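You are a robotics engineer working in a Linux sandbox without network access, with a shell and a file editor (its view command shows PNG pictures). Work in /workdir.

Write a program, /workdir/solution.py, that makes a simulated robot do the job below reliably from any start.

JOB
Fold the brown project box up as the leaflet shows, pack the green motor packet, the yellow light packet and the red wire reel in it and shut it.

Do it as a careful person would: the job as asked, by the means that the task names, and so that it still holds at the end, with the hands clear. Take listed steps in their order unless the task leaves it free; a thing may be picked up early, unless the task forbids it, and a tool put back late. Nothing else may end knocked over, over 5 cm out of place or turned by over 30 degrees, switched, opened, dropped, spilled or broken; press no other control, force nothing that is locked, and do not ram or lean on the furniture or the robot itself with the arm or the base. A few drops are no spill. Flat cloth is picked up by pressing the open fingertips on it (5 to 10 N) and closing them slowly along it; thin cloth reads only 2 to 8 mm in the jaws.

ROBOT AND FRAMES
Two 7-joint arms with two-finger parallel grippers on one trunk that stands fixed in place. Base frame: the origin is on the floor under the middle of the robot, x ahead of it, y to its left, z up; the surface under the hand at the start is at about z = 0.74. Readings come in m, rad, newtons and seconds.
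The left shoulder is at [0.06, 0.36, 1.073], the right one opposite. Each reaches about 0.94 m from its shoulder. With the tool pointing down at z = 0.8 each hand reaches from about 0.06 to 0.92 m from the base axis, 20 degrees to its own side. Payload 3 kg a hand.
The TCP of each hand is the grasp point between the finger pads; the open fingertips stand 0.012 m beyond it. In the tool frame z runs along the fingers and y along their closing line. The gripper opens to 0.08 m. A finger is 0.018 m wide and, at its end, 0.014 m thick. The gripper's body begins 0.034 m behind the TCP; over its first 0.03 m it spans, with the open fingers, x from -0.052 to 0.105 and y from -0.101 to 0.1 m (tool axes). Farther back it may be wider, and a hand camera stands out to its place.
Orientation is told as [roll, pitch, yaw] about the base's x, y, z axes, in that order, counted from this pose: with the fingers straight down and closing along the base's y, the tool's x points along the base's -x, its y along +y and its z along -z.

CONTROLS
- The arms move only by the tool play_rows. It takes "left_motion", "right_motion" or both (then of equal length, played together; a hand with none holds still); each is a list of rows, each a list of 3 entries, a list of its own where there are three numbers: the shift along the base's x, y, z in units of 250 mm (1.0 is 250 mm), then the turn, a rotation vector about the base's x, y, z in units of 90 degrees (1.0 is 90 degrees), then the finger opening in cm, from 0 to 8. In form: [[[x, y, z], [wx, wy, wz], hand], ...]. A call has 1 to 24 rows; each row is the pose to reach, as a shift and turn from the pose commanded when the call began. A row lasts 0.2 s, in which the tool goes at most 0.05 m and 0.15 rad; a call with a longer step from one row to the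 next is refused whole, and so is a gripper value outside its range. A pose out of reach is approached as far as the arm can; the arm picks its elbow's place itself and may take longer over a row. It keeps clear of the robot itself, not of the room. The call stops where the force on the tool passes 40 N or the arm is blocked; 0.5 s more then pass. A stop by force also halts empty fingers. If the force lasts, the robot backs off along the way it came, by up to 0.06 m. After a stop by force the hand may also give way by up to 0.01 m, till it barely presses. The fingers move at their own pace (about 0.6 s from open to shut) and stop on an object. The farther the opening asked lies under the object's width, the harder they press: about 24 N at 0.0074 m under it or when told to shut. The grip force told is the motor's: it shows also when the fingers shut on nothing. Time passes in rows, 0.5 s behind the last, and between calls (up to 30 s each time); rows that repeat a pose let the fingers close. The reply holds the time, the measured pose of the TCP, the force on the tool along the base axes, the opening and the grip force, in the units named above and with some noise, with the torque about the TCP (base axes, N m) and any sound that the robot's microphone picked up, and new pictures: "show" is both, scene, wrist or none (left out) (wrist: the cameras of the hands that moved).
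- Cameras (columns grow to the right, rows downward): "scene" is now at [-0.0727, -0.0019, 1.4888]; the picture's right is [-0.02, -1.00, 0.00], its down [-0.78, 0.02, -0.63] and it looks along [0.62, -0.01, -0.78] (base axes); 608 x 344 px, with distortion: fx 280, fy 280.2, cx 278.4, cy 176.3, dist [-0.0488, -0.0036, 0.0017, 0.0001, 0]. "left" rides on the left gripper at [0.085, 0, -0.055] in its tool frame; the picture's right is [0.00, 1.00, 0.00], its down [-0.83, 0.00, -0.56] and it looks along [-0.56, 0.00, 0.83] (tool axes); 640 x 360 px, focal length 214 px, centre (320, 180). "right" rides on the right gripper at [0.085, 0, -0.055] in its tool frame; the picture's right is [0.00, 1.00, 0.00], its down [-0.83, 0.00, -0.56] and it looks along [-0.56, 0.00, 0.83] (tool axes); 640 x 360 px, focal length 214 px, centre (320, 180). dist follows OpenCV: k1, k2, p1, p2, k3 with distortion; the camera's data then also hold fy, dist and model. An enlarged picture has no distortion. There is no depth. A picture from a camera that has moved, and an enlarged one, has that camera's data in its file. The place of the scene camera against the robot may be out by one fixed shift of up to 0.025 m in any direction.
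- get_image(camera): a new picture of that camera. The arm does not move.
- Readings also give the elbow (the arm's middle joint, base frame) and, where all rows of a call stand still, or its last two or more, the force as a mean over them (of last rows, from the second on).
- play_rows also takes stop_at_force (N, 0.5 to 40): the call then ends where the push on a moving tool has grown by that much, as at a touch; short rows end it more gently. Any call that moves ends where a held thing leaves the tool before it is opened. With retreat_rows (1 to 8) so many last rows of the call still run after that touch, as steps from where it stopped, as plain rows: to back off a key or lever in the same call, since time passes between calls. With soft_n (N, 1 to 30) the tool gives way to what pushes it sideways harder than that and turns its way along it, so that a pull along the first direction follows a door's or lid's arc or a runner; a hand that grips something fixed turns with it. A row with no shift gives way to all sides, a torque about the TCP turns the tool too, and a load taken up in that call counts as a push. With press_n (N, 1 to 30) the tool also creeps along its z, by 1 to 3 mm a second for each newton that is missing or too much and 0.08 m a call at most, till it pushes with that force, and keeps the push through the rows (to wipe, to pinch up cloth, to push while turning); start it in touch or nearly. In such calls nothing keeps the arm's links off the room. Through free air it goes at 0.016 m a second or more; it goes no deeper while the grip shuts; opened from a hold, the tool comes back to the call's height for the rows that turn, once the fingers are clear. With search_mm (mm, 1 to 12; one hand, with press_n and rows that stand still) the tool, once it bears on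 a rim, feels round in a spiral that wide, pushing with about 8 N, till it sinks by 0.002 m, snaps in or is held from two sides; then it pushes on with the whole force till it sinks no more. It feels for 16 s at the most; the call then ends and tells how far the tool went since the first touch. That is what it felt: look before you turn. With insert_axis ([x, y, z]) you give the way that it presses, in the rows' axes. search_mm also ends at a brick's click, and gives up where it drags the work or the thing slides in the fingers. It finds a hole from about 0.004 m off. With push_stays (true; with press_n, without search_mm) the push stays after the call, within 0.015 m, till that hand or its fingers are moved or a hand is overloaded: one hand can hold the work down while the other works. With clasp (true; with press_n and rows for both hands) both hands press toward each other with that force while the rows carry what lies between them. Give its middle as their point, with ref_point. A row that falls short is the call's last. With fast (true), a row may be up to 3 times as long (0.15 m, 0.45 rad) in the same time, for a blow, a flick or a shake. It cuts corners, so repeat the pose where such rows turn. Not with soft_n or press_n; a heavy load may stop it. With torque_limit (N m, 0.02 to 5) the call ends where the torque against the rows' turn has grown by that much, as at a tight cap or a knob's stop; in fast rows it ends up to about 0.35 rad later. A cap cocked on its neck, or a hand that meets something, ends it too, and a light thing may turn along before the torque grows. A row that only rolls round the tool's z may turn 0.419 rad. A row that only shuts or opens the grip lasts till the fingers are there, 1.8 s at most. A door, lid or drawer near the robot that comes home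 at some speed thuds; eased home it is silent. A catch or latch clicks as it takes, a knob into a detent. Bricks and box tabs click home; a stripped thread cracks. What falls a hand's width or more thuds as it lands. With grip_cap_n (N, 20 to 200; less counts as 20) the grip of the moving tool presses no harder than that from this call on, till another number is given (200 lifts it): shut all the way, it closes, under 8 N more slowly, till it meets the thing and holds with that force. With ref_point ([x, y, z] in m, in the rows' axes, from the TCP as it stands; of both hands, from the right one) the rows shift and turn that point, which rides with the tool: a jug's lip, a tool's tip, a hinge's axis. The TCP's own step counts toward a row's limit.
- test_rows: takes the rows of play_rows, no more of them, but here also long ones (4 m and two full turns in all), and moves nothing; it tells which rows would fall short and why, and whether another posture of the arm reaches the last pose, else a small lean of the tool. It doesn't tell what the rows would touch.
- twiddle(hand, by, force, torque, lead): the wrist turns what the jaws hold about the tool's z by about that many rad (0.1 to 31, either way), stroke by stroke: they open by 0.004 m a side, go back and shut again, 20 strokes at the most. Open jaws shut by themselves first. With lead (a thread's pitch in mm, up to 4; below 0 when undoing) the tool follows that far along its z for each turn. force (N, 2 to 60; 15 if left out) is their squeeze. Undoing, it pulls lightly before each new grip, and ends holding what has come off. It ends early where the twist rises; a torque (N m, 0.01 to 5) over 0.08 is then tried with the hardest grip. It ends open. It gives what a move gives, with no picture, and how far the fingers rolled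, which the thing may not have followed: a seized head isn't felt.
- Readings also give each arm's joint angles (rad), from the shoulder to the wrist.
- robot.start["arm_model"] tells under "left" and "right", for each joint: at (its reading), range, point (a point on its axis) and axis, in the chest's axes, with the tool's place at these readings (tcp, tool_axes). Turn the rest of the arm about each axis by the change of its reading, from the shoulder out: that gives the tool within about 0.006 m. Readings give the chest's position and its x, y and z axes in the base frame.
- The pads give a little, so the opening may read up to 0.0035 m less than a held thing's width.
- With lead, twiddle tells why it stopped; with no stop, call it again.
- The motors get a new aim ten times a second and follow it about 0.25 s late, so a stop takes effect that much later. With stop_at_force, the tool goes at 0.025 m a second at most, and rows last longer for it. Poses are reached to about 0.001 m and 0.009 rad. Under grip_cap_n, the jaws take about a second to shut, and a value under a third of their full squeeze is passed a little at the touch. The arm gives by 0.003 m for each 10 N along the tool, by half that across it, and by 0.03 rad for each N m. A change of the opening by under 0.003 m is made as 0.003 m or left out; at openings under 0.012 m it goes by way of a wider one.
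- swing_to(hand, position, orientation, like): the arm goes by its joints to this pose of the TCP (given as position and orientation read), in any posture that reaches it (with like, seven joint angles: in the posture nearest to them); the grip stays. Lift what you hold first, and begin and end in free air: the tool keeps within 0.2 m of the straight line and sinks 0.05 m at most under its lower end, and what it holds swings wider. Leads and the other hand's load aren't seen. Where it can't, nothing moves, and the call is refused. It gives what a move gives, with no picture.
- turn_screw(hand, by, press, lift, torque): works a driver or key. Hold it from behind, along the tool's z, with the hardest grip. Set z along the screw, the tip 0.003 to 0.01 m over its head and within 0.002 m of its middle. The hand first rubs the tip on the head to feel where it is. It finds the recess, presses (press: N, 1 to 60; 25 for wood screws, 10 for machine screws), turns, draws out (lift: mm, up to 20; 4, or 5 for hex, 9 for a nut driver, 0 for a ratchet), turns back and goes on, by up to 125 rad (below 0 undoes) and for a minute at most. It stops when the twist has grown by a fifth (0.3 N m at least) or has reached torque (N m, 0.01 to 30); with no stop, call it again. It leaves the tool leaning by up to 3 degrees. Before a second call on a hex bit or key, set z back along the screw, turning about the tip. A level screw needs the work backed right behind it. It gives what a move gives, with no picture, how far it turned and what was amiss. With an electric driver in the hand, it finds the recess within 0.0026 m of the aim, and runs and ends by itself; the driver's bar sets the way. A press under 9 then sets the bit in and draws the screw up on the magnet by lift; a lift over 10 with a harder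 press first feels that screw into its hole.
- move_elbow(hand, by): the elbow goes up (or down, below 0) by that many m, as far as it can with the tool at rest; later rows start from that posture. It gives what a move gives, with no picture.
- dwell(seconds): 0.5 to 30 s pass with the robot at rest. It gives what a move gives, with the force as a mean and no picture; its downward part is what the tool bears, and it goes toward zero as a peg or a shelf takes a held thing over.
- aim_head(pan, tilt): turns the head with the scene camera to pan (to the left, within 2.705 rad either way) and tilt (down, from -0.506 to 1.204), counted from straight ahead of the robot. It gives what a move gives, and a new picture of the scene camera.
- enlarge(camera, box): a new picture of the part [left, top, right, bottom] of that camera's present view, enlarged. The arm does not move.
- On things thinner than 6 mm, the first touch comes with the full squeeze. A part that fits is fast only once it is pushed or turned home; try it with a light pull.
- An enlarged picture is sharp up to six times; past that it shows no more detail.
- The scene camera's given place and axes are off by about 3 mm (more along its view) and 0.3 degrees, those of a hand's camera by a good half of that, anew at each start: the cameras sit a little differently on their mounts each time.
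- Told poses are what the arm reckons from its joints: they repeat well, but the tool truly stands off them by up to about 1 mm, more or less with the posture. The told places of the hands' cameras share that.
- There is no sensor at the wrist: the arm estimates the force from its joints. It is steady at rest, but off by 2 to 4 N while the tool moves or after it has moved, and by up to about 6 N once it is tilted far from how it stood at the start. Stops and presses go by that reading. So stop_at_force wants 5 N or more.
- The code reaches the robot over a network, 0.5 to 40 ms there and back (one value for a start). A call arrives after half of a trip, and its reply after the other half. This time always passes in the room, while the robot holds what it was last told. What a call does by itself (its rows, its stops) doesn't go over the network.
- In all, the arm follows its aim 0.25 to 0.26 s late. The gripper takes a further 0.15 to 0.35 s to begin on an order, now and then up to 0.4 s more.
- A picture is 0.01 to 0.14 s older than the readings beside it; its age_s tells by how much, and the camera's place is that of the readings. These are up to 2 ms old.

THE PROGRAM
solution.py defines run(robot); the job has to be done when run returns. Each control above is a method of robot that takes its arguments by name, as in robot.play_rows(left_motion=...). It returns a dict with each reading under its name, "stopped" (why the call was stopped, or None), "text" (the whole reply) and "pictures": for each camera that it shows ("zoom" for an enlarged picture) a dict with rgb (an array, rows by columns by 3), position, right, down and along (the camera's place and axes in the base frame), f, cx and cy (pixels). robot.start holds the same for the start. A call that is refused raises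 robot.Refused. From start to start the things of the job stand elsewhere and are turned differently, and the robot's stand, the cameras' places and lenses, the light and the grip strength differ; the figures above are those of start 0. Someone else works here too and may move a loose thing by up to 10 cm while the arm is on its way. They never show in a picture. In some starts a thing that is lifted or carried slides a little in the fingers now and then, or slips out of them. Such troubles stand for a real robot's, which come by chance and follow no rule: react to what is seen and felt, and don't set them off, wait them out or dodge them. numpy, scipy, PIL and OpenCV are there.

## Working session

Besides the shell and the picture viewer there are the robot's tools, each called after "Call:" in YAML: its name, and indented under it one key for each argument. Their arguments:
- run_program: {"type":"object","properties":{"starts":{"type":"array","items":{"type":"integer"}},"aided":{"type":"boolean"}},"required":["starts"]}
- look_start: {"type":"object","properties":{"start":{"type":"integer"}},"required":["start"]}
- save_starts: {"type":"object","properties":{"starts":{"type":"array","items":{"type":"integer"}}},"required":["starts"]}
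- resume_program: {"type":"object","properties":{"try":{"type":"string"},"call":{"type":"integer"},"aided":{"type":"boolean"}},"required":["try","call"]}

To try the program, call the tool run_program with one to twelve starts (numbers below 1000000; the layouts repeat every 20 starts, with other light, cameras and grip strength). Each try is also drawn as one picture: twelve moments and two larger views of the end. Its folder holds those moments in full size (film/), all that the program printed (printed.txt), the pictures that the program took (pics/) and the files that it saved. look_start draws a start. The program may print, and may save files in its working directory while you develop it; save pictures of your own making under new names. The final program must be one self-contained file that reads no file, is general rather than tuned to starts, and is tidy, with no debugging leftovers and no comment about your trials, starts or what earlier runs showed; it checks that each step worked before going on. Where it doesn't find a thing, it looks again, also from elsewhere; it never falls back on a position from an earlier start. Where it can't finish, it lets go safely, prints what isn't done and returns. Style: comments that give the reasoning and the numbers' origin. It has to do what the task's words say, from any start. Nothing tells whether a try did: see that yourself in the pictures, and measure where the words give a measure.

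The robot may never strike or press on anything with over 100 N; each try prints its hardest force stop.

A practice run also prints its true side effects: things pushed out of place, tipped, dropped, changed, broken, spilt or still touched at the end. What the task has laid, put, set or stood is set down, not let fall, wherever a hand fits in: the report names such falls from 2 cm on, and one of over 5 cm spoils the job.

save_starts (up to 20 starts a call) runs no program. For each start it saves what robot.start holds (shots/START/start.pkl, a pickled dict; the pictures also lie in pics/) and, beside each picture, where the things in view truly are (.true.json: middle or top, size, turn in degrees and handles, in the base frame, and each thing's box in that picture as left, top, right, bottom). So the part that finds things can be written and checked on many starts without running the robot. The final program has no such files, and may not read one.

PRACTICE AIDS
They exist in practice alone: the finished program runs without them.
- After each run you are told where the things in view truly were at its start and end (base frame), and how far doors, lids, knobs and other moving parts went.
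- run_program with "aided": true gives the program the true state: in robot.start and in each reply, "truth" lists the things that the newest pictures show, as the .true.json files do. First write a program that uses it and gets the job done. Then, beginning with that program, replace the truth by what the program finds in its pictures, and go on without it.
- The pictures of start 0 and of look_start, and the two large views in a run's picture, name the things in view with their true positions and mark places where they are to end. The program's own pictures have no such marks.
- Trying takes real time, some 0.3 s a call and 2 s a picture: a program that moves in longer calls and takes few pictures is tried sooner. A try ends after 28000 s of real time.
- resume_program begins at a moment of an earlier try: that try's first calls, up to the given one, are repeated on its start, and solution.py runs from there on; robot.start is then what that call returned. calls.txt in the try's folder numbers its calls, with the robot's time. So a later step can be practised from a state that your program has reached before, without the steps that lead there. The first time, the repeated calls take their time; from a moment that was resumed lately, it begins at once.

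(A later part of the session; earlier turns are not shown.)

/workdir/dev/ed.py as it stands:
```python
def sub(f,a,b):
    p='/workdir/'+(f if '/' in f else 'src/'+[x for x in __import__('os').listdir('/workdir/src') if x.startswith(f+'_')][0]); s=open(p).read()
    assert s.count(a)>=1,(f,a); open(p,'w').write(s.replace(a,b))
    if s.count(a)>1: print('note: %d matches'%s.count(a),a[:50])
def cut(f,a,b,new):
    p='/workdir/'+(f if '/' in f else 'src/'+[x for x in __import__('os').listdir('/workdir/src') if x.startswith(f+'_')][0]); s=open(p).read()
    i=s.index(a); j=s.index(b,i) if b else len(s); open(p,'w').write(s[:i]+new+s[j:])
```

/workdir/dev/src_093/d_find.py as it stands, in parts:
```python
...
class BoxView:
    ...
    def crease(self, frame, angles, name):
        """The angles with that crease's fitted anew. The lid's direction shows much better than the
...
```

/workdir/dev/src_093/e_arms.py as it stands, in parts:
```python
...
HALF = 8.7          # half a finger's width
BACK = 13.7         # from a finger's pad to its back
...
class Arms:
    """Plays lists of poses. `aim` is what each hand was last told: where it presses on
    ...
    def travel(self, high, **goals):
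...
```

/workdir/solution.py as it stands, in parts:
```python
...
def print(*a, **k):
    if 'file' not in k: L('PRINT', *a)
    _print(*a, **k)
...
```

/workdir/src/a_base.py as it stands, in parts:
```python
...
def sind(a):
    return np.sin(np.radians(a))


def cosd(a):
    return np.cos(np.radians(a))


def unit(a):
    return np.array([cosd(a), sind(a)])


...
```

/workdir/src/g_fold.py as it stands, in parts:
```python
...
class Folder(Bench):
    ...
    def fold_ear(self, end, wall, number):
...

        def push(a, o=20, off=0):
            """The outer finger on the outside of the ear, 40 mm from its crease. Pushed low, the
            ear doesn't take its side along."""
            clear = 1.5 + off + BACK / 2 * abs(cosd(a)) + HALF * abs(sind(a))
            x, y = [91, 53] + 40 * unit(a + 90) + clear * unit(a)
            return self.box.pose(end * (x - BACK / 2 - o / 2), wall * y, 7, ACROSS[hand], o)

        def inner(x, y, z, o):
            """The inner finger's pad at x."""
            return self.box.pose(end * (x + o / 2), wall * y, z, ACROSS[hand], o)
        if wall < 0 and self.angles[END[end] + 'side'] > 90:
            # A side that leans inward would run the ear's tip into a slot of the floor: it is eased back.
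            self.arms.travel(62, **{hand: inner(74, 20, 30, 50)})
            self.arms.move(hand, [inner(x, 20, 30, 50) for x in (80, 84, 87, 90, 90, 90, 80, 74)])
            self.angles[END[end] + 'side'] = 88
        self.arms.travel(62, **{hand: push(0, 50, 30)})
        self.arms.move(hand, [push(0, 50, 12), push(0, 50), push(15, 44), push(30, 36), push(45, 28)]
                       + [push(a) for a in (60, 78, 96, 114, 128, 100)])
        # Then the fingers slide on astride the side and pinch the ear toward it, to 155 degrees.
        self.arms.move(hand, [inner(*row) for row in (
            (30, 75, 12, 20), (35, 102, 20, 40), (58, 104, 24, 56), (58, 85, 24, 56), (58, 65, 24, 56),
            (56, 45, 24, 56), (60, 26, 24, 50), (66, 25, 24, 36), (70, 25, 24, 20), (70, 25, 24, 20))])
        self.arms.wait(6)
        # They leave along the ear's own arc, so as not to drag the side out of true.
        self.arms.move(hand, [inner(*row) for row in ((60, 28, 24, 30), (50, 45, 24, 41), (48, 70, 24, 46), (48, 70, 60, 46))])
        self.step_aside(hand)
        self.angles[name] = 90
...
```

```bash
cd /workdir; cat > /tmp/e.py <<'EOF'
exec(open('/workdir/dev/ed.py').read())
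sub('g', '''        def push(a, o=20, off=0):
            """The outer finger on the outside of the ear, 40 mm from its crease. Pushed low, the
            ear doesn't take its side along."""
            clear = 1.5 + off + BACK / 2 * abs(cosd(a)) + HALF * abs(sind(a))
            x, y = [91, 53] + 40 * unit(a + 90) + clear * unit(a)
''', '''        def push(a, radius, o=20, off=0):
            """The outer finger on the outside of the ear, `radius` from its crease. Pushed low, the
            ear doesn't take its side along."""
            clear = 1.5 + off + BACK / 2 * abs(cosd(a)) + HALF * abs(sind(a))
            x, y = [91, 53] + radius * unit(a + 90) + clear * unit(a)
''')
sub('g', '''        self.arms.travel(62, **{hand: push(0, 50, 30)})
        self.arms.move(hand, [push(0, 50, 12), push(0, 50), push(15, 44), push(30, 36), push(45, 28)]
                       + [push(a) for a in (60, 78, 96, 114, 128, 100)])
''', '''        # While the tip crosses that slot, the finger slides toward the crease, so that its friction draws the side out.
        self.arms.travel(62, **{hand: push(0, 42, 50, 30)})
        self.arms.move(hand, [push(*row) for row in (
            (0, 42, 50, 12), (0, 42, 50), (15, 45, 44), (30, 46, 36), (45, 44.5, 28), (60, 41), (78, 36.5), (90, 33.5),
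            (102, 30.5), (114, 33), (128, 38), (100, 38))])
''')
EOF
python3 /tmp/e.py
cat > dev/x7.py <<'EOF'

import inspect
_move = Arms.move
def move(self, hand, poses, **k):
    if inspect.stack()[1].function == 'fold_ear' and len(poses) == 12:
        for a, b in ((0, 5), (5, 7), (7, 8), (8, 9), (9, 10), (10, 11), (11, 12)):
            _move(self, hand, poses[a:b], **k)
        return False
    return _move(self, hand, poses, **k)
Arms.move = move
EOF
dev/build v=1 "from=093_start1035:near front ear,093_start1027:near front ear" "until=raise the front" extra=x7.py
```

```text
/workdir/runs/093_start1035/state_103_fold_the_near_front_ear.b64
/workdir/runs/093_start1027/state_124_fold_the_near_front_ear.b64
1659 lines
```

Call:
resume_program:
  try: "093_start1035"
  call: 103
  aided: true

```text
start 1035: the program ran to its end; ended at 219 s after 26 calls; force stops 0; side effects: hk box lid is still touched; picture: runs/094_start1035/film.png
truly, at the start (base frame, m): brown project box middle [0.458, 0.009, 0.741], turned -110.0 degrees; green motor packet middle [0.381, 0.21, 0.75], turned -85.0 degrees; brown project box inside top [0.46, 0.008, 0.743], turned -110.0 degrees; yellow light packet middle [0.577, 0.191, 0.749], turned 176.0 degrees; red wire reel middle [0.366, -0.164, 0.75], turned -106.0 degrees; brown project box right lid wing middle [0.568, -0.138, 0.741], turned to 0.0 degrees (shut 90.0, open 0.0); brown project box right back ear middle [0.493, -0.122, 0.741], turned to 0.0 degrees (shut 90.0, open 0.0); brown project box right side middle [0.42, -0.095, 0.741], turned to 0.0 degrees (shut 90.0, open 0.0); brown project box lid middle [0.6, -0.043, 0.741], turned to -0.0 degrees (shut 90.0, open 0.0); brown project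 box back wall middle [0.531, -0.018, 0.741], turned to -0.0 degrees (shut 90.0, open 0.0); brown project box lid flap middle [0.664, -0.067, 0.741], turned to 0.0 degrees (shut 90.0, open 0.0); brown project box right front ear middle [0.345, -0.067, 0.741], turned to -0.0 degrees (shut 90.0, open 0.0); brown project box left lid wing middle [0.637, 0.05, 0.741], turned to 0.0 degrees (shut 90.0, open 0.0); brown project box left front ear middle [0.421, 0.14, 0.741], turned to -0.0 degrees (shut 90.0, open 0.0); brown project box front wall middle [0.384, 0.036, 0.741], turned to -0.0 degrees (shut 90.0, open 0.0); brown project box left back ear middle [0.569, 0.086, 0.741], turned to 0.0 degrees (shut 90.0, open 0.0)
truly, at the end (base frame, m): brown project box middle [0.474, -0.116, 0.742], turned 0.0 degrees; green motor packet middle [0.415, 0.256, 0.75], turned -45.0 degrees; brown project box inside top [0.474, -0.115, 0.743], turned 0.0 degrees; yellow light packet middle [0.596, 0.248, 0.749], turned 135.0 degrees; red wire reel middle [0.432, -0.343, 0.75], turned -151.0 degrees; brown project box back wall middle [0.474, -0.038, 0.741], turned to -0.1 degrees (shut 90.0, open 0.0); brown project box lid middle [0.474, 0.035, 0.741], turned to 0.2 degrees (shut 90.0, open 0.0); brown project box left back ear middle [0.379, -0.039, 0.763], turned to -12.8 degrees (shut 90.0, open 0.0); brown project box right back ear middle [0.569, -0.04, 0.763], turned to -14.2 degrees (shut 90.0, open 0.0); brown project box left lid wing middle [0.374, 0.038, 0.742], turned to 0.3 degrees (shut 90.0, open 0.0); brown project box right lid wing middle [0.574, 0.037, 0.742], turned to 0.3 degrees (shut 90.0, open 0.0); brown project box lid flap middle [0.475, 0.104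, 0.742], turned to 0.0 degrees (shut 90.0, open 0.0); brown project box left side middle [0.384, -0.116, 0.763], turned to 88.7 degrees (shut 90.0, open 0.0); brown project box right side middle [0.563, -0.117, 0.763], turned to 89.1 degrees (shut 90.0, open 0.0); brown project box inner wall middle [0.473, -0.244, 0.742], turned to -0.0 degrees (shut 90.0, open 0.0); brown project box left front ear middle [0.411, -0.169, 0.764], turned to 90.9 degrees (shut 90.0, open 0.0)
truly, parts that move: brown project box right lid wing turns from 90 (shut) to 0 (open) degrees: 0 at the start, 0 to 0.3 on the way, 0.3 at the end; brown project box right back ear turns from 90 (shut) to 0 (open) degrees: 0 at the start, -33.6 to 0.7 on the way, -14.2 at the end; brown project box right side turns from 90 (shut) to 0 (open) degrees: 0 at the start, 0 to 149.7 on the way, 89.1 at the end; brown project box lid turns from 90 (shut) to 0 (open) degrees: -0 at the start, -0 to 0.6 on the way, 0.2 at the end; brown project box back wall turns from 90 (shut) to 0 (open) degrees: -0 at the start, -0.1 to 0.6 on the way, -0.1 at the end; brown project box lid flap turns from 90 (shut) to 0 (open) degrees: 0 at the start, 0 to 0 on the way, 0 at the end; brown project box right front ear turns from 90 (shut) to 0 (open) degrees: -0 at the start, -33.1 to 154.8 on the way, 91 at the end; brown project box left lid wing turns from 90 (shut) to 0 (open) degrees: 0 at the start, 0 to 0.3 on the way, 0.3 at the end
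```

Call:
resume_program:
  try: "093_start1027"
  call: 124
  aided: true

```text
start 1027: the program ran to its end; ended at 240 s after 26 calls; force stops 2, the hardest at 40 N; side effects: hk box lid is still touched; picture: runs/095_start1027/film.png
truly, at the start (base frame, m): brown project box middle [0.42, 0.014, 0.741], turned -104.0 degrees; green motor packet middle [0.549, 0.368, 0.75], turned -177.0 degrees; brown project box inside top [0.422, 0.013, 0.743], turned -104.0 degrees; yellow light packet middle [0.501, 0.242, 0.749], turned 142.0 degrees; red wire reel middle [0.34, -0.207, 0.75], turned -74.0 degrees; brown project box right lid wing middle [0.545, -0.121, 0.741], turned to 0.0 degrees (shut 90.0, open 0.0); brown project box right back ear middle [0.468, -0.112, 0.741], turned to 0.0 degrees (shut 90.0, open 0.0); brown project box lid middle [0.567, -0.024, 0.741], turned to -0.0 degrees (shut 90.0, open 0.0); brown project box left front ear middle [0.37, 0.141, 0.741], turned to -0.0 degrees (shut 90.0, open 0.0); brown project box right side middle [0.393, -0.094, 0.741], turned to 0.0 degrees (shut 90.0, open 0.0); brown project box lid flap middle [0.633, -0.041, 0.741], turned to 0.0 degrees (shut 90.0, open 0.0); brown project box left side middle [0.448, 0.121, 0.741], turned to 0.0 degrees (shut 90.0, open 0.0); brown project box back wall middle [0.496, -0.006, 0.741], turned to -0.0 degrees (shut 90.0, open 0.0); brown project box left back ear middle [0.523, 0.101, 0.741], turned to 0.0 degrees (shut 90.0, open 0.0); deck spacer middle [0.486, 0.57, 0.766], turned 90.0 degrees; brass thumb nut middle [0.426, 0.57, 0.754], turned 90.0 degrees
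truly, at the end (base frame, m): brown project box middle [0.52, -0.054, 0.742], turned 1.0 degrees; green motor packet middle [0.549, 0.368, 0.75], turned -177.0 degrees; brown project box inside top [0.52, -0.052, 0.743], turned 1.0 degrees; yellow light packet middle [0.508, 0.272, 0.749], turned 135.0 degrees; red wire reel middle [0.419, -0.269, 0.75], turned -119.0 degrees; brown project box back wall middle [0.519, 0.024, 0.741], turned to -0.1 degrees (shut 90.0, open 0.0); brown project box lid middle [0.518, 0.097, 0.741], turned to 0.2 degrees (shut 90.0, open 0.0); brown project box right back ear middle [0.613, 0.024, 0.763], turned to -11.7 degrees (shut 90.0, open 0.0); brown project box left back ear middle [0.424, 0.022, 0.763], turned to -12.6 degrees (shut 90.0, open 0.0); brown project box left lid wing middle [0.418, 0.098, 0.742], turned to 0.3 degrees (shut 90.0, open 0.0); brown project box right lid wing middle [0.618, 0.101, 0.742], turned to 0.3 degrees (shut 90.0, open 0.0); brown project box lid flap middle [0.517, 0.166, 0.741], turned to 0.0 degrees (shut 90.0, open 0.0); brown project box left side middle [0.43, -0.055, 0.763], turned to 88.7 degrees (shut 90.0, open 0.0); brown project box right side middle [0.609, -0.053, 0.763], turned to 88.2 degrees (shut 90.0, open 0.0); brown project box inner wall middle [0.521, -0.182, 0.742], turned to 0.0 degrees (shut 90.0, open 0.0); brown project box left front ear middle [0.458, -0.107, 0.764], turned to 91.5 degrees (shut 90.0, open 0.0)
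truly, parts that move: brown project box right lid wing turns from 90 (shut) to 0 (open) degrees: 0 at the start, 0 to 0.3 on the way, 0.3 at the end; brown project box right back ear turns from 90 (shut) to 0 (open) degrees: 0 at the start, -27.9 to 0.3 on the way, -11.7 at the end; brown project box lid turns from 90 (shut) to 0 (open) degrees: -0 at the start, -0 to 0.5 on the way, 0.2 at the end; brown project box left front ear turns from 90 (shut) to 0 (open) degrees: -0 at the start, -29.3 to 156 on the way, 91.5 at the end; brown project box right side turns from 90 (shut) to 0 (open) degrees: 0 at the start, -0.1 to 148.3 on the way, 88.2 at the end; brown project box lid flap turns from 90 (shut) to 0 (open) degrees: 0 at the start, 0 to 0 on the way, 0 at the end; brown project box left side turns from 90 (shut) to 0 (open) degrees: 0 at the start, -0.1 to 148.8 on the way, 88.7 at the end; brown project box back wall turns from 90 (shut) to 0 (open) degrees: -0 at the start, -0.1 to 0.4 on the way, -0.1 at the end
```

```bash
cd /workdir; W=200 dev/lg 094 1035 "== fold the near front ear" ; W=200 dev/lg 095 1027 "== fold the near front ear"
```

```text
#103 t175 == fold the near front ear l[-8,47,38,127,-50,7,-23] e341,350,1238 r[-87,17,79,155,-39,27,-63] e146,-462,1371
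#104 t177     l -1,102,6 o80 F3,3,19 r -98,-96,7 o50 F0,0,-1 nS88 nFE-13 nBE-13 fS89 fFE-14 fBE-14 
#105 t179     l -1,102,6 o80 F4,4,19 r -48,-95,7 o28 F-1,-1,2 nS90 nFE42 nBE-13 fS89 fFE-14 fBE-14 
#106 t180     l -1,102,6 o80 F4,3,19 r -41,-73,7 o20 F-1,-2,0 nS90 nFE77 nBE-13 fS89 fFE-14 fBE-14 
#107 t181     l -1,102,6 o80 F5,3,17 r -41,-64,7 o20 F0,-3,-1 nS88 nFE95 nBE-13 fS89 fFE-14 fBE-14 
#108 t181     l -1,102,6 o80 F4,3,19 r -42,-60,8 o20 F0,-3,-2 nS88 nFE112 nBE-13 fS89 fFE-14 fBE-14 
#109 t182     l -1,102,6 o80 F4,3,19 r -40,-52,8 o20 F0,-4,0 nS86 nFE127 nBE-13 fS89 fFE-14 fBE-14 
#110 t183     l -1,102,6 o80 F3,3,19 r -37,-42,7 o20 F0,-2,0 nS82 nFE137 nBE-13 fS89 fFE-14 fBE-14 
#111 t184     l -1,102,6 o80 F4,4,19 r -35,-58,8 o20 F0,-2,-1 nS78 nFE104 nBE-13 fS89 fFE-14 fBE-14 
#112 t186     l 0,102,6 o80 F4,4,19 r -80,-26,24 o20 F-1,-1,-1 nS90 nFE155 nBE-13 fS89 fFE-14 fBE-14 
#113 t193     l 0,102,6 o80 F4,4,19 r -80,-26,24 o20 F-1,-1,-1 nS90 nFE155 nBE-13 fS89 fFE-14 fBE-14 
#114 t194     l -1,103,6 o80 F4,2,18 r -71,-71,60 o46 F0,-2,-1 nS89 nFE91 nBE-13 fS89 fFE-14 fBE-14 
#115 t196     l -1,103,6 o80 F3,2,19 r -21,-247,100 o80 F0,-2,0 nS89 nFE91 nBE-13 fS89 fFE-14 fBE-14 
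#116 t196 look box 476,-117 y0.4 e[-0.2 -0.7] 0.4 sh0.70 mis605 nFE=96/91 | nS89 nFE91 nBE-13 fS89 fFE-14 fBE-14
#116 t196 == fold the far front ear l[-8,47,37,127,-50,7,-23] e341,349,1238 r[-87,16,80,155,-38,27,-64] e145,-458,1373
#117 t199     l -1,103,6 o80 F3,2,19 r 97,-95,7 o50 F0,-3,0 nS89 nFE91 nBE-13 fS89 fFE-14 fBE-14 
#118 t201     l -1,103,6 o80 F4,2,18 r 48,-94,7 o28 F2,-1,-1 nS89 nFE91 nBE-13 fS90 fFE43 fBE-14 
#119 t202     l -1,103,6 o80 F3,3,19 r 41,-72,7 o20 F1,-3,0 nS89 nFE91 nBE-13 fS90 fFE77 fBE-14 
#120 t203     l -1,103,6 o80 F3,2,19 r 40,-64,8 o20 F1,-3,-1 nS89 nFE91 nBE-13 fS89 fFE92 fBE-14 
#121 t204     l -1,103,6 o80 F3,3,19 r 42,-59,8 o20 F0,-4,0 nS89 nFE91 nBE-13 fS88 fFE113 fBE-14 
#122 t204     l -1,103,6 o80 F4,2,18 r 39,-51,7 o20 F-1,-3,0 nS89 nFE91 nBE-13 fS86 fFE128 fBE-14 
#123 t205     l -1,103,6 o80 F3,3,19 r 36,-40,7 o20 F0,-2,0 nS89 nFE91 nBE-13 fS82 fFE138 fBE-14 
#124 t206     l -1,103,6 o80 F3,2,18 r 34,-58,7 o20 F-1,-1,-1 nS89 nFE91 nBE-13 fS79 fFE104 fBE-14 
#125 t208     l -1,103,6 o80 F4,1,18 r 80,-25,25 o20 F1,-1,0 nS89 nFE91 nBE-13 fS90 fFE155 fBE-14 
#126 t215     l -1,103,6 o80 F4,1,19 r 80,-25,25 o20 F1,-2,0 nS89 nFE91 nBE-13 fS90 fFE155 fBE-14 
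#127 t216     l 0,102,6 o80 F3,2,19 r 73,-71,60 o46 F1,-2,0 nS89 nFE91 nBE-13 fS89 fFE91 fBE-14 
#128 t219     l 0,102,6 o80 F2,3,20 r -18,-246,100 o80 F0,-1,0 nS89 nFE91 nBE-13 fS89 fFE91 fBE-14 
#129 t219 look box 474,-117 y-0.2 e[-0.4 -1.3] -0.2 sh0.71 mis600 fFE=103/91 | nS89 nFE91 nBE-13 fS89 fFE91 fBE-14
#129 t219 END box 474,-117 y-0.2 e[-0.4 -1.3] -0.2 nS89 nFE91 nBE-13 fS89 fFE91 fBE-14
#124 t197 == fold the near front ear l[-21,51,43,126,-51,12,-32] e344,412,1227 r[-63,22,65,146,-41,31,-53] e194,-460,1354
#125 t199     l 0,104,6 o80 F3,4,19 r -98,-94,7 o50 F-3,-2,0 nS88 nFE-12 nBE-13 fS88 fFE-12 fBE-12 
#126 t201     l 0,104,6 o80 F4,4,18 r -47,-93,7 o28 F-2,-1,0 nS90 nFE45 nBE-13 fS88 fFE-12 fBE-12 
#127 t202     l 0,104,6 o80 F3,3,19 r -41,-72,7 o20 F-2,-3,0 nS89 nFE78 nBE-13 fS88 fFE-12 fBE-12 
#128 t202     l 0,104,6 o80 F4,3,18 r -41,-64,7 o20 F-1,-4,1 nS88 nFE98 nBE-13 fS88 fFE-12 fBE-12 
#129 t203     l 0,104,6 o80 F4,3,18 r -42,-58,8 o20 F-1,-4,0 nS87 nFE119 nBE-13 fS88 fFE-12 fBE-12 
#130 t204     l 0,104,6 o80 F4,3,18 r -39,-51,7 o20 F-1,-2,0 nS86 nFE128 nBE-13 fS88 fFE-12 fBE-12 
#131 t205     l 0,104,6 o80 F3,3,18 r -37,-39,7 o20 F-1,-2,0 nS82 nFE139 nBE-13 fS88 fFE-12 fBE-12 
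#132 t205     l 0,104,6 o80 F3,4,18 r -35,-57,8 o20 F-1,0,-1 nS78 nFE106 nBE-13 fS88 fFE-12 fBE-12 
#133 t208     l 1,104,6 o80 F3,3,18 r -79,-25,24 o20 F-4,-2,0 nS91 nFE156 nBE-13 fS88 fFE-12 fBE-12 
#134 t214     l 1,104,6 o80 F3,4,18 r -79,-25,24 o20 F-4,-2,0 nS92 nFE156 nBE-13 fS88 fFE-12 fBE-12 
#135 t216     l 1,103,6 o80 F2,4,19 r -70,-70,60 o46 F-2,0,0 nS89 nFE92 nBE-13 fS88 fFE-12 fBE-12 
#136 t218     l 1,103,6 o80 F2,3,19 r -24,-246,100 o80 F-2,0,1 nS89 nFE92 nBE-13 fS88 fFE-12 fBE-12 
#137 t218 look box 521,-54 y0.9 e[ 0.7 -0. ] -0.1 sh0.72 mis510 nFE=90/92 | nS89 nFE92 nBE-13 fS88 fFE-12 fBE-12
#137 t218 == fold the far front ear l[-21,51,43,127,-51,12,-32] e344,411,1227 r[-64,22,66,146,-41,31,-54] e193,-462,1353
#138 t221     l 1,103,6 o80 F2,3,20 r 99,-95,7 o50 F-1,0,1 nS89 nFE92 nBE-13 fS88 fFE-12 fBE-12 
#139 t222     l 1,103,6 o80 F2,3,19 r 49,-94,7 o28 F0,-2,0 nS89 nFE92 nBE-13 fS90 fFE43 fBE-12 
#140 t224     l 1,103,6 o80 F2,3,19 r 42,-72,7 o20 F0,-1,0 nS89 nFE92 nBE-13 fS90 fFE80 fBE-12 
#141 t224     l 1,103,6 o80 F2,3,19 r 42,-64,7 o20 F-2,-3,1 nS89 nFE92 nBE-13 fS89 fFE100 fBE-12 
#142 t225     l 1,103,6 o80 F2,3,19 r 43,-59,8 o20 F-2,-3,1 nS89 nFE92 nBE-13 fS88 fFE119 fBE-12 
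#143 t226     l 1,103,6 o80 F2,3,18 r 40,-51,7 o20 F-2,-2,0 nS89 nFE92 nBE-13 fS84 fFE128 fBE-12 
#144 t226     l 1,103,6 o80 F2,3,19 r 38,-40,7 o20 F-2,-2,-1 nS89 nFE92 nBE-13 fS80 fFE139 fBE-12 
#145 t227     l 1,103,6 o80 F2,3,18 r 35,-58,7 o20 F-3,0,0 nS89 nFE92 nBE-13 fS77 fFE107 fBE-12 
#146 t230     l 1,103,6 o80 F3,2,18 r 81,-25,24 o20 F0,-1,0 nS89 nFE92 nBE-13 fS89 fFE156 fBE-12 
#147 t236     l 1,103,6 o80 F2,2,19 r 81,-25,24 o20 F0,-1,0 nS89 nFE92 nBE-13 fS89 fFE156 fBE-12 
#148 t238     l 0,103,6 o80 F2,1,19 r 72,-70,60 o46 F-1,-2,0 nS89 nFE92 nBE-13 fS88 fFE91 fBE-12 
#149 t240     l 0,103,6 o80 F3,2,19 r -24,-245,100 o80 F-1,0,0 nS89 nFE92 nBE-13 fS88 fFE91 fBE-12 
#150 t240 look box 520,-54 y0.8 e[ 0.  -0.4] -0.2 sh0.72 mis476 fFE=96/91 | nS89 nFE92 nBE-13 fS88 fFE91 fBE-12
#150 t240 END box 520,-54 y0.8 e[ 0.  -0.4] -0.2 nS89 nFE92 nBE-13 fS88 fFE91 fBE-12
```

```bash
cd /workdir; dev/build final; awk 'length>120' solution.py | wc -l; awk '{print length}' solution.py | sort -rn | head -3; cat > /tmp/unused.py <<'EOF'
import ast, re, collections
s=open('/workdir/solution.py').read(); t=ast.parse(s)
names=collections.Counter(re.findall(r'[A-Za-z_]\w*', '\n'.join(l.split('#')[0] for l in s.split('\n'))))
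for n in ast.walk(t):
    if isinstance(n,(ast.FunctionDef,ast.ClassDef)) and names[n.name]<2: print('unused def', n.name)
    if isinstance(n,ast.FunctionDef):
        st={x.id for x in ast.walk(n) if isinstance(x,ast.Name) and isinstance(x.ctx,ast.Store)}|{a.arg for a in n.args.args}
        ld={x.id for x in ast.walk(n) if isinstance(x,ast.Name) and isinstance(x.ctx,ast.Load)}
        u=st-ld-{'_','self'}
        if u: print(n.name,'unused',u)
for n in t.body:
    if isinstance(n,ast.Assign):
        for x in n.targets:
            if isinstance(x,ast.Name) and names[x.id]<2: print('unused const',x.id)
EOF
python3 /tmp/unused.py; awk 'length>120 {print NR": "$0}' solution.py
```

```text
1526 lines
28
134
133
133
unused def run
find_box unused {'white'}
roll_front_wall unused {'number'}
fold_flap unused {'number'}
survey unused {'number'}
430:         return self.xy[edge, 0, 0] + 20, self.STEP * (ndimage.distance_transform_edt(free) - ndimage.distance_transform_edt(~free))
497:                 score = overlap(hull, view.project(item_solid(frame, size, floor))) - handicap - 0.08 * (size != item.size)
517:     return np.linalg.norm(np.subtract(np.unravel_index(score.argmax(), score.shape), reach)) / before.scale(solid.mean(0))
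630:         (x, y), (u, v) = self.pose(hand).p[:2] - shoulder, 1000 * np.array(self.readings[hand + '_elbow'][:2]) - shoulder
692:         return View(self.arms.call('get_image', camera=camera)['pictures'][camera], self.fix[camera], self.white[camera])
700:         return View(self.arms.call('enlarge', camera='scene', box=box)['pictures']['zoom'], self.fix['scene'], self.white['scene'])
713:         self.park({hand: Frame(450, 400 * SIDE[hand], 0).pose(0, 0, 230, ACROSS[hand], 80) for hand in hands or SIDE}, 200, -60)
719:         self.park({hand: Frame(max(x - 20, 430), y, 0).pose(0, 290 * SIDE[hand], 100, ACROSS[hand], 80) for hand in hands}, high, 90)
730:             guesses += [{name: t * a + (1 - t) * before.get(name, 0) for name, a in self.angles.items()} for t in (0.5, 0)]
732:         box, share, angles = max(((*top.box(guess, self.box.point(0, MIDDLE), 170 if guess else np.inf), guess) for guess in guesses),
749:             self.arms.travel(220, **{hand: middle.pose(x, side * y, 220, -side * turn, 80) for hand, side in SIDE.items()})
758:                           [30, 30, 5] + [14] * 3 + [0.004] * 3 + ([1.5] * 3 + [0.002] * 3) * 2, (35, 25, 15, 8, 4, 3, 3))
825:             self.arms.move(hand, [moved(q, z=z) for z in (2, 5, 8, 12)] + [moved(q, y=SIDE[hand] * back, z=20 + back / 8)])
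972:         self.arms.move(hand, [inner(*row) for row in ((60, 28, 24, 30), (50, 45, 24, 41), (48, 70, 24, 46), (48, 70, 60, 46))])
988:             self.arms.move('right', [pose((83 + felt + a / 16) * cosd(a), 0.4 + 84.4 * sind(a), min(1.8 * a, 11 + a / 2.5))
1040:             self.arms.move('right', [astride(40, 57, 35, out) for out in (35, 25, 17, 10, 5, 2)] + [astride(wide, 54, 35)] * 4
1059:         self.arms.move('right', [bearing(14, 15)._replace(o=70)] * 4 + [moved(bearing(14, 15), z=50)._replace(o=70)], pinching=True)
1078:             return pose(*43 * unit(wall) + outer_face(slope, 137.7 + felt - press) - 12 * unit(max(slope, 90 - roll)), roll)
1142:             self.arms.move('left', [gripping(60, 26)] * 3 + [gripping(60, 26, back) for back in (15, 45)], pinching=True)
1146:         self.arms.move('left', [pinch(30, 35, -0.5, back) for back in (45, 20, 0)] + [pinch(30, 35, drawn) for drawn in (0, 0.5, 1)])
1147:         path = [(18, 35.3), (10.5, 38.7), (4, 40.2), (-3, 40.3), (-9, 38.8), (-13.5, 35.7), (-16.5, 31), (-18, 25), (-19.5, 18),
1153:             (-19.5, 18), (-18, 28), (-15, 38), (-8, 44), (8, 46), (20, 44), (20, 44, 0), (20, 44, -0.5), (20, 44, -0.5, 45))]
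1281:             self.arms.travel(230, **{hand: Frame(x, y * side, 0).pose(0, 0, 230, ACROSS[hand], 80) for hand, side in SIDE.items()})
1335:         touched = self.arms.move(hand, [moved(q, z=z) for z in np.linspace(height, 0, 2 + int(height / 5))[1:]], stop_at_force=8)
1347:             return Frame(*found.frame.c[:2], turn).pose(0, 0, floor + z, 0, found.size[1] + (9 if floor else 22 - 4 * number))
1423:             return {hand: frame.pose(side * way * (x + BACK), 25 + 10 * side, z, ACROSS[hand], ly=12 * side, ref=(0, HALF * side))
1459:                 place = self.free_place(item, 'left', self.box.point(item.slot[0], -120), self.in_front(self.top.xy, 20))
1496:             yield f'fold the {END[end]}front ear', partial(self.fold_ear, end, -1), END[end] + 'side', END[end] + 'front ear'
```

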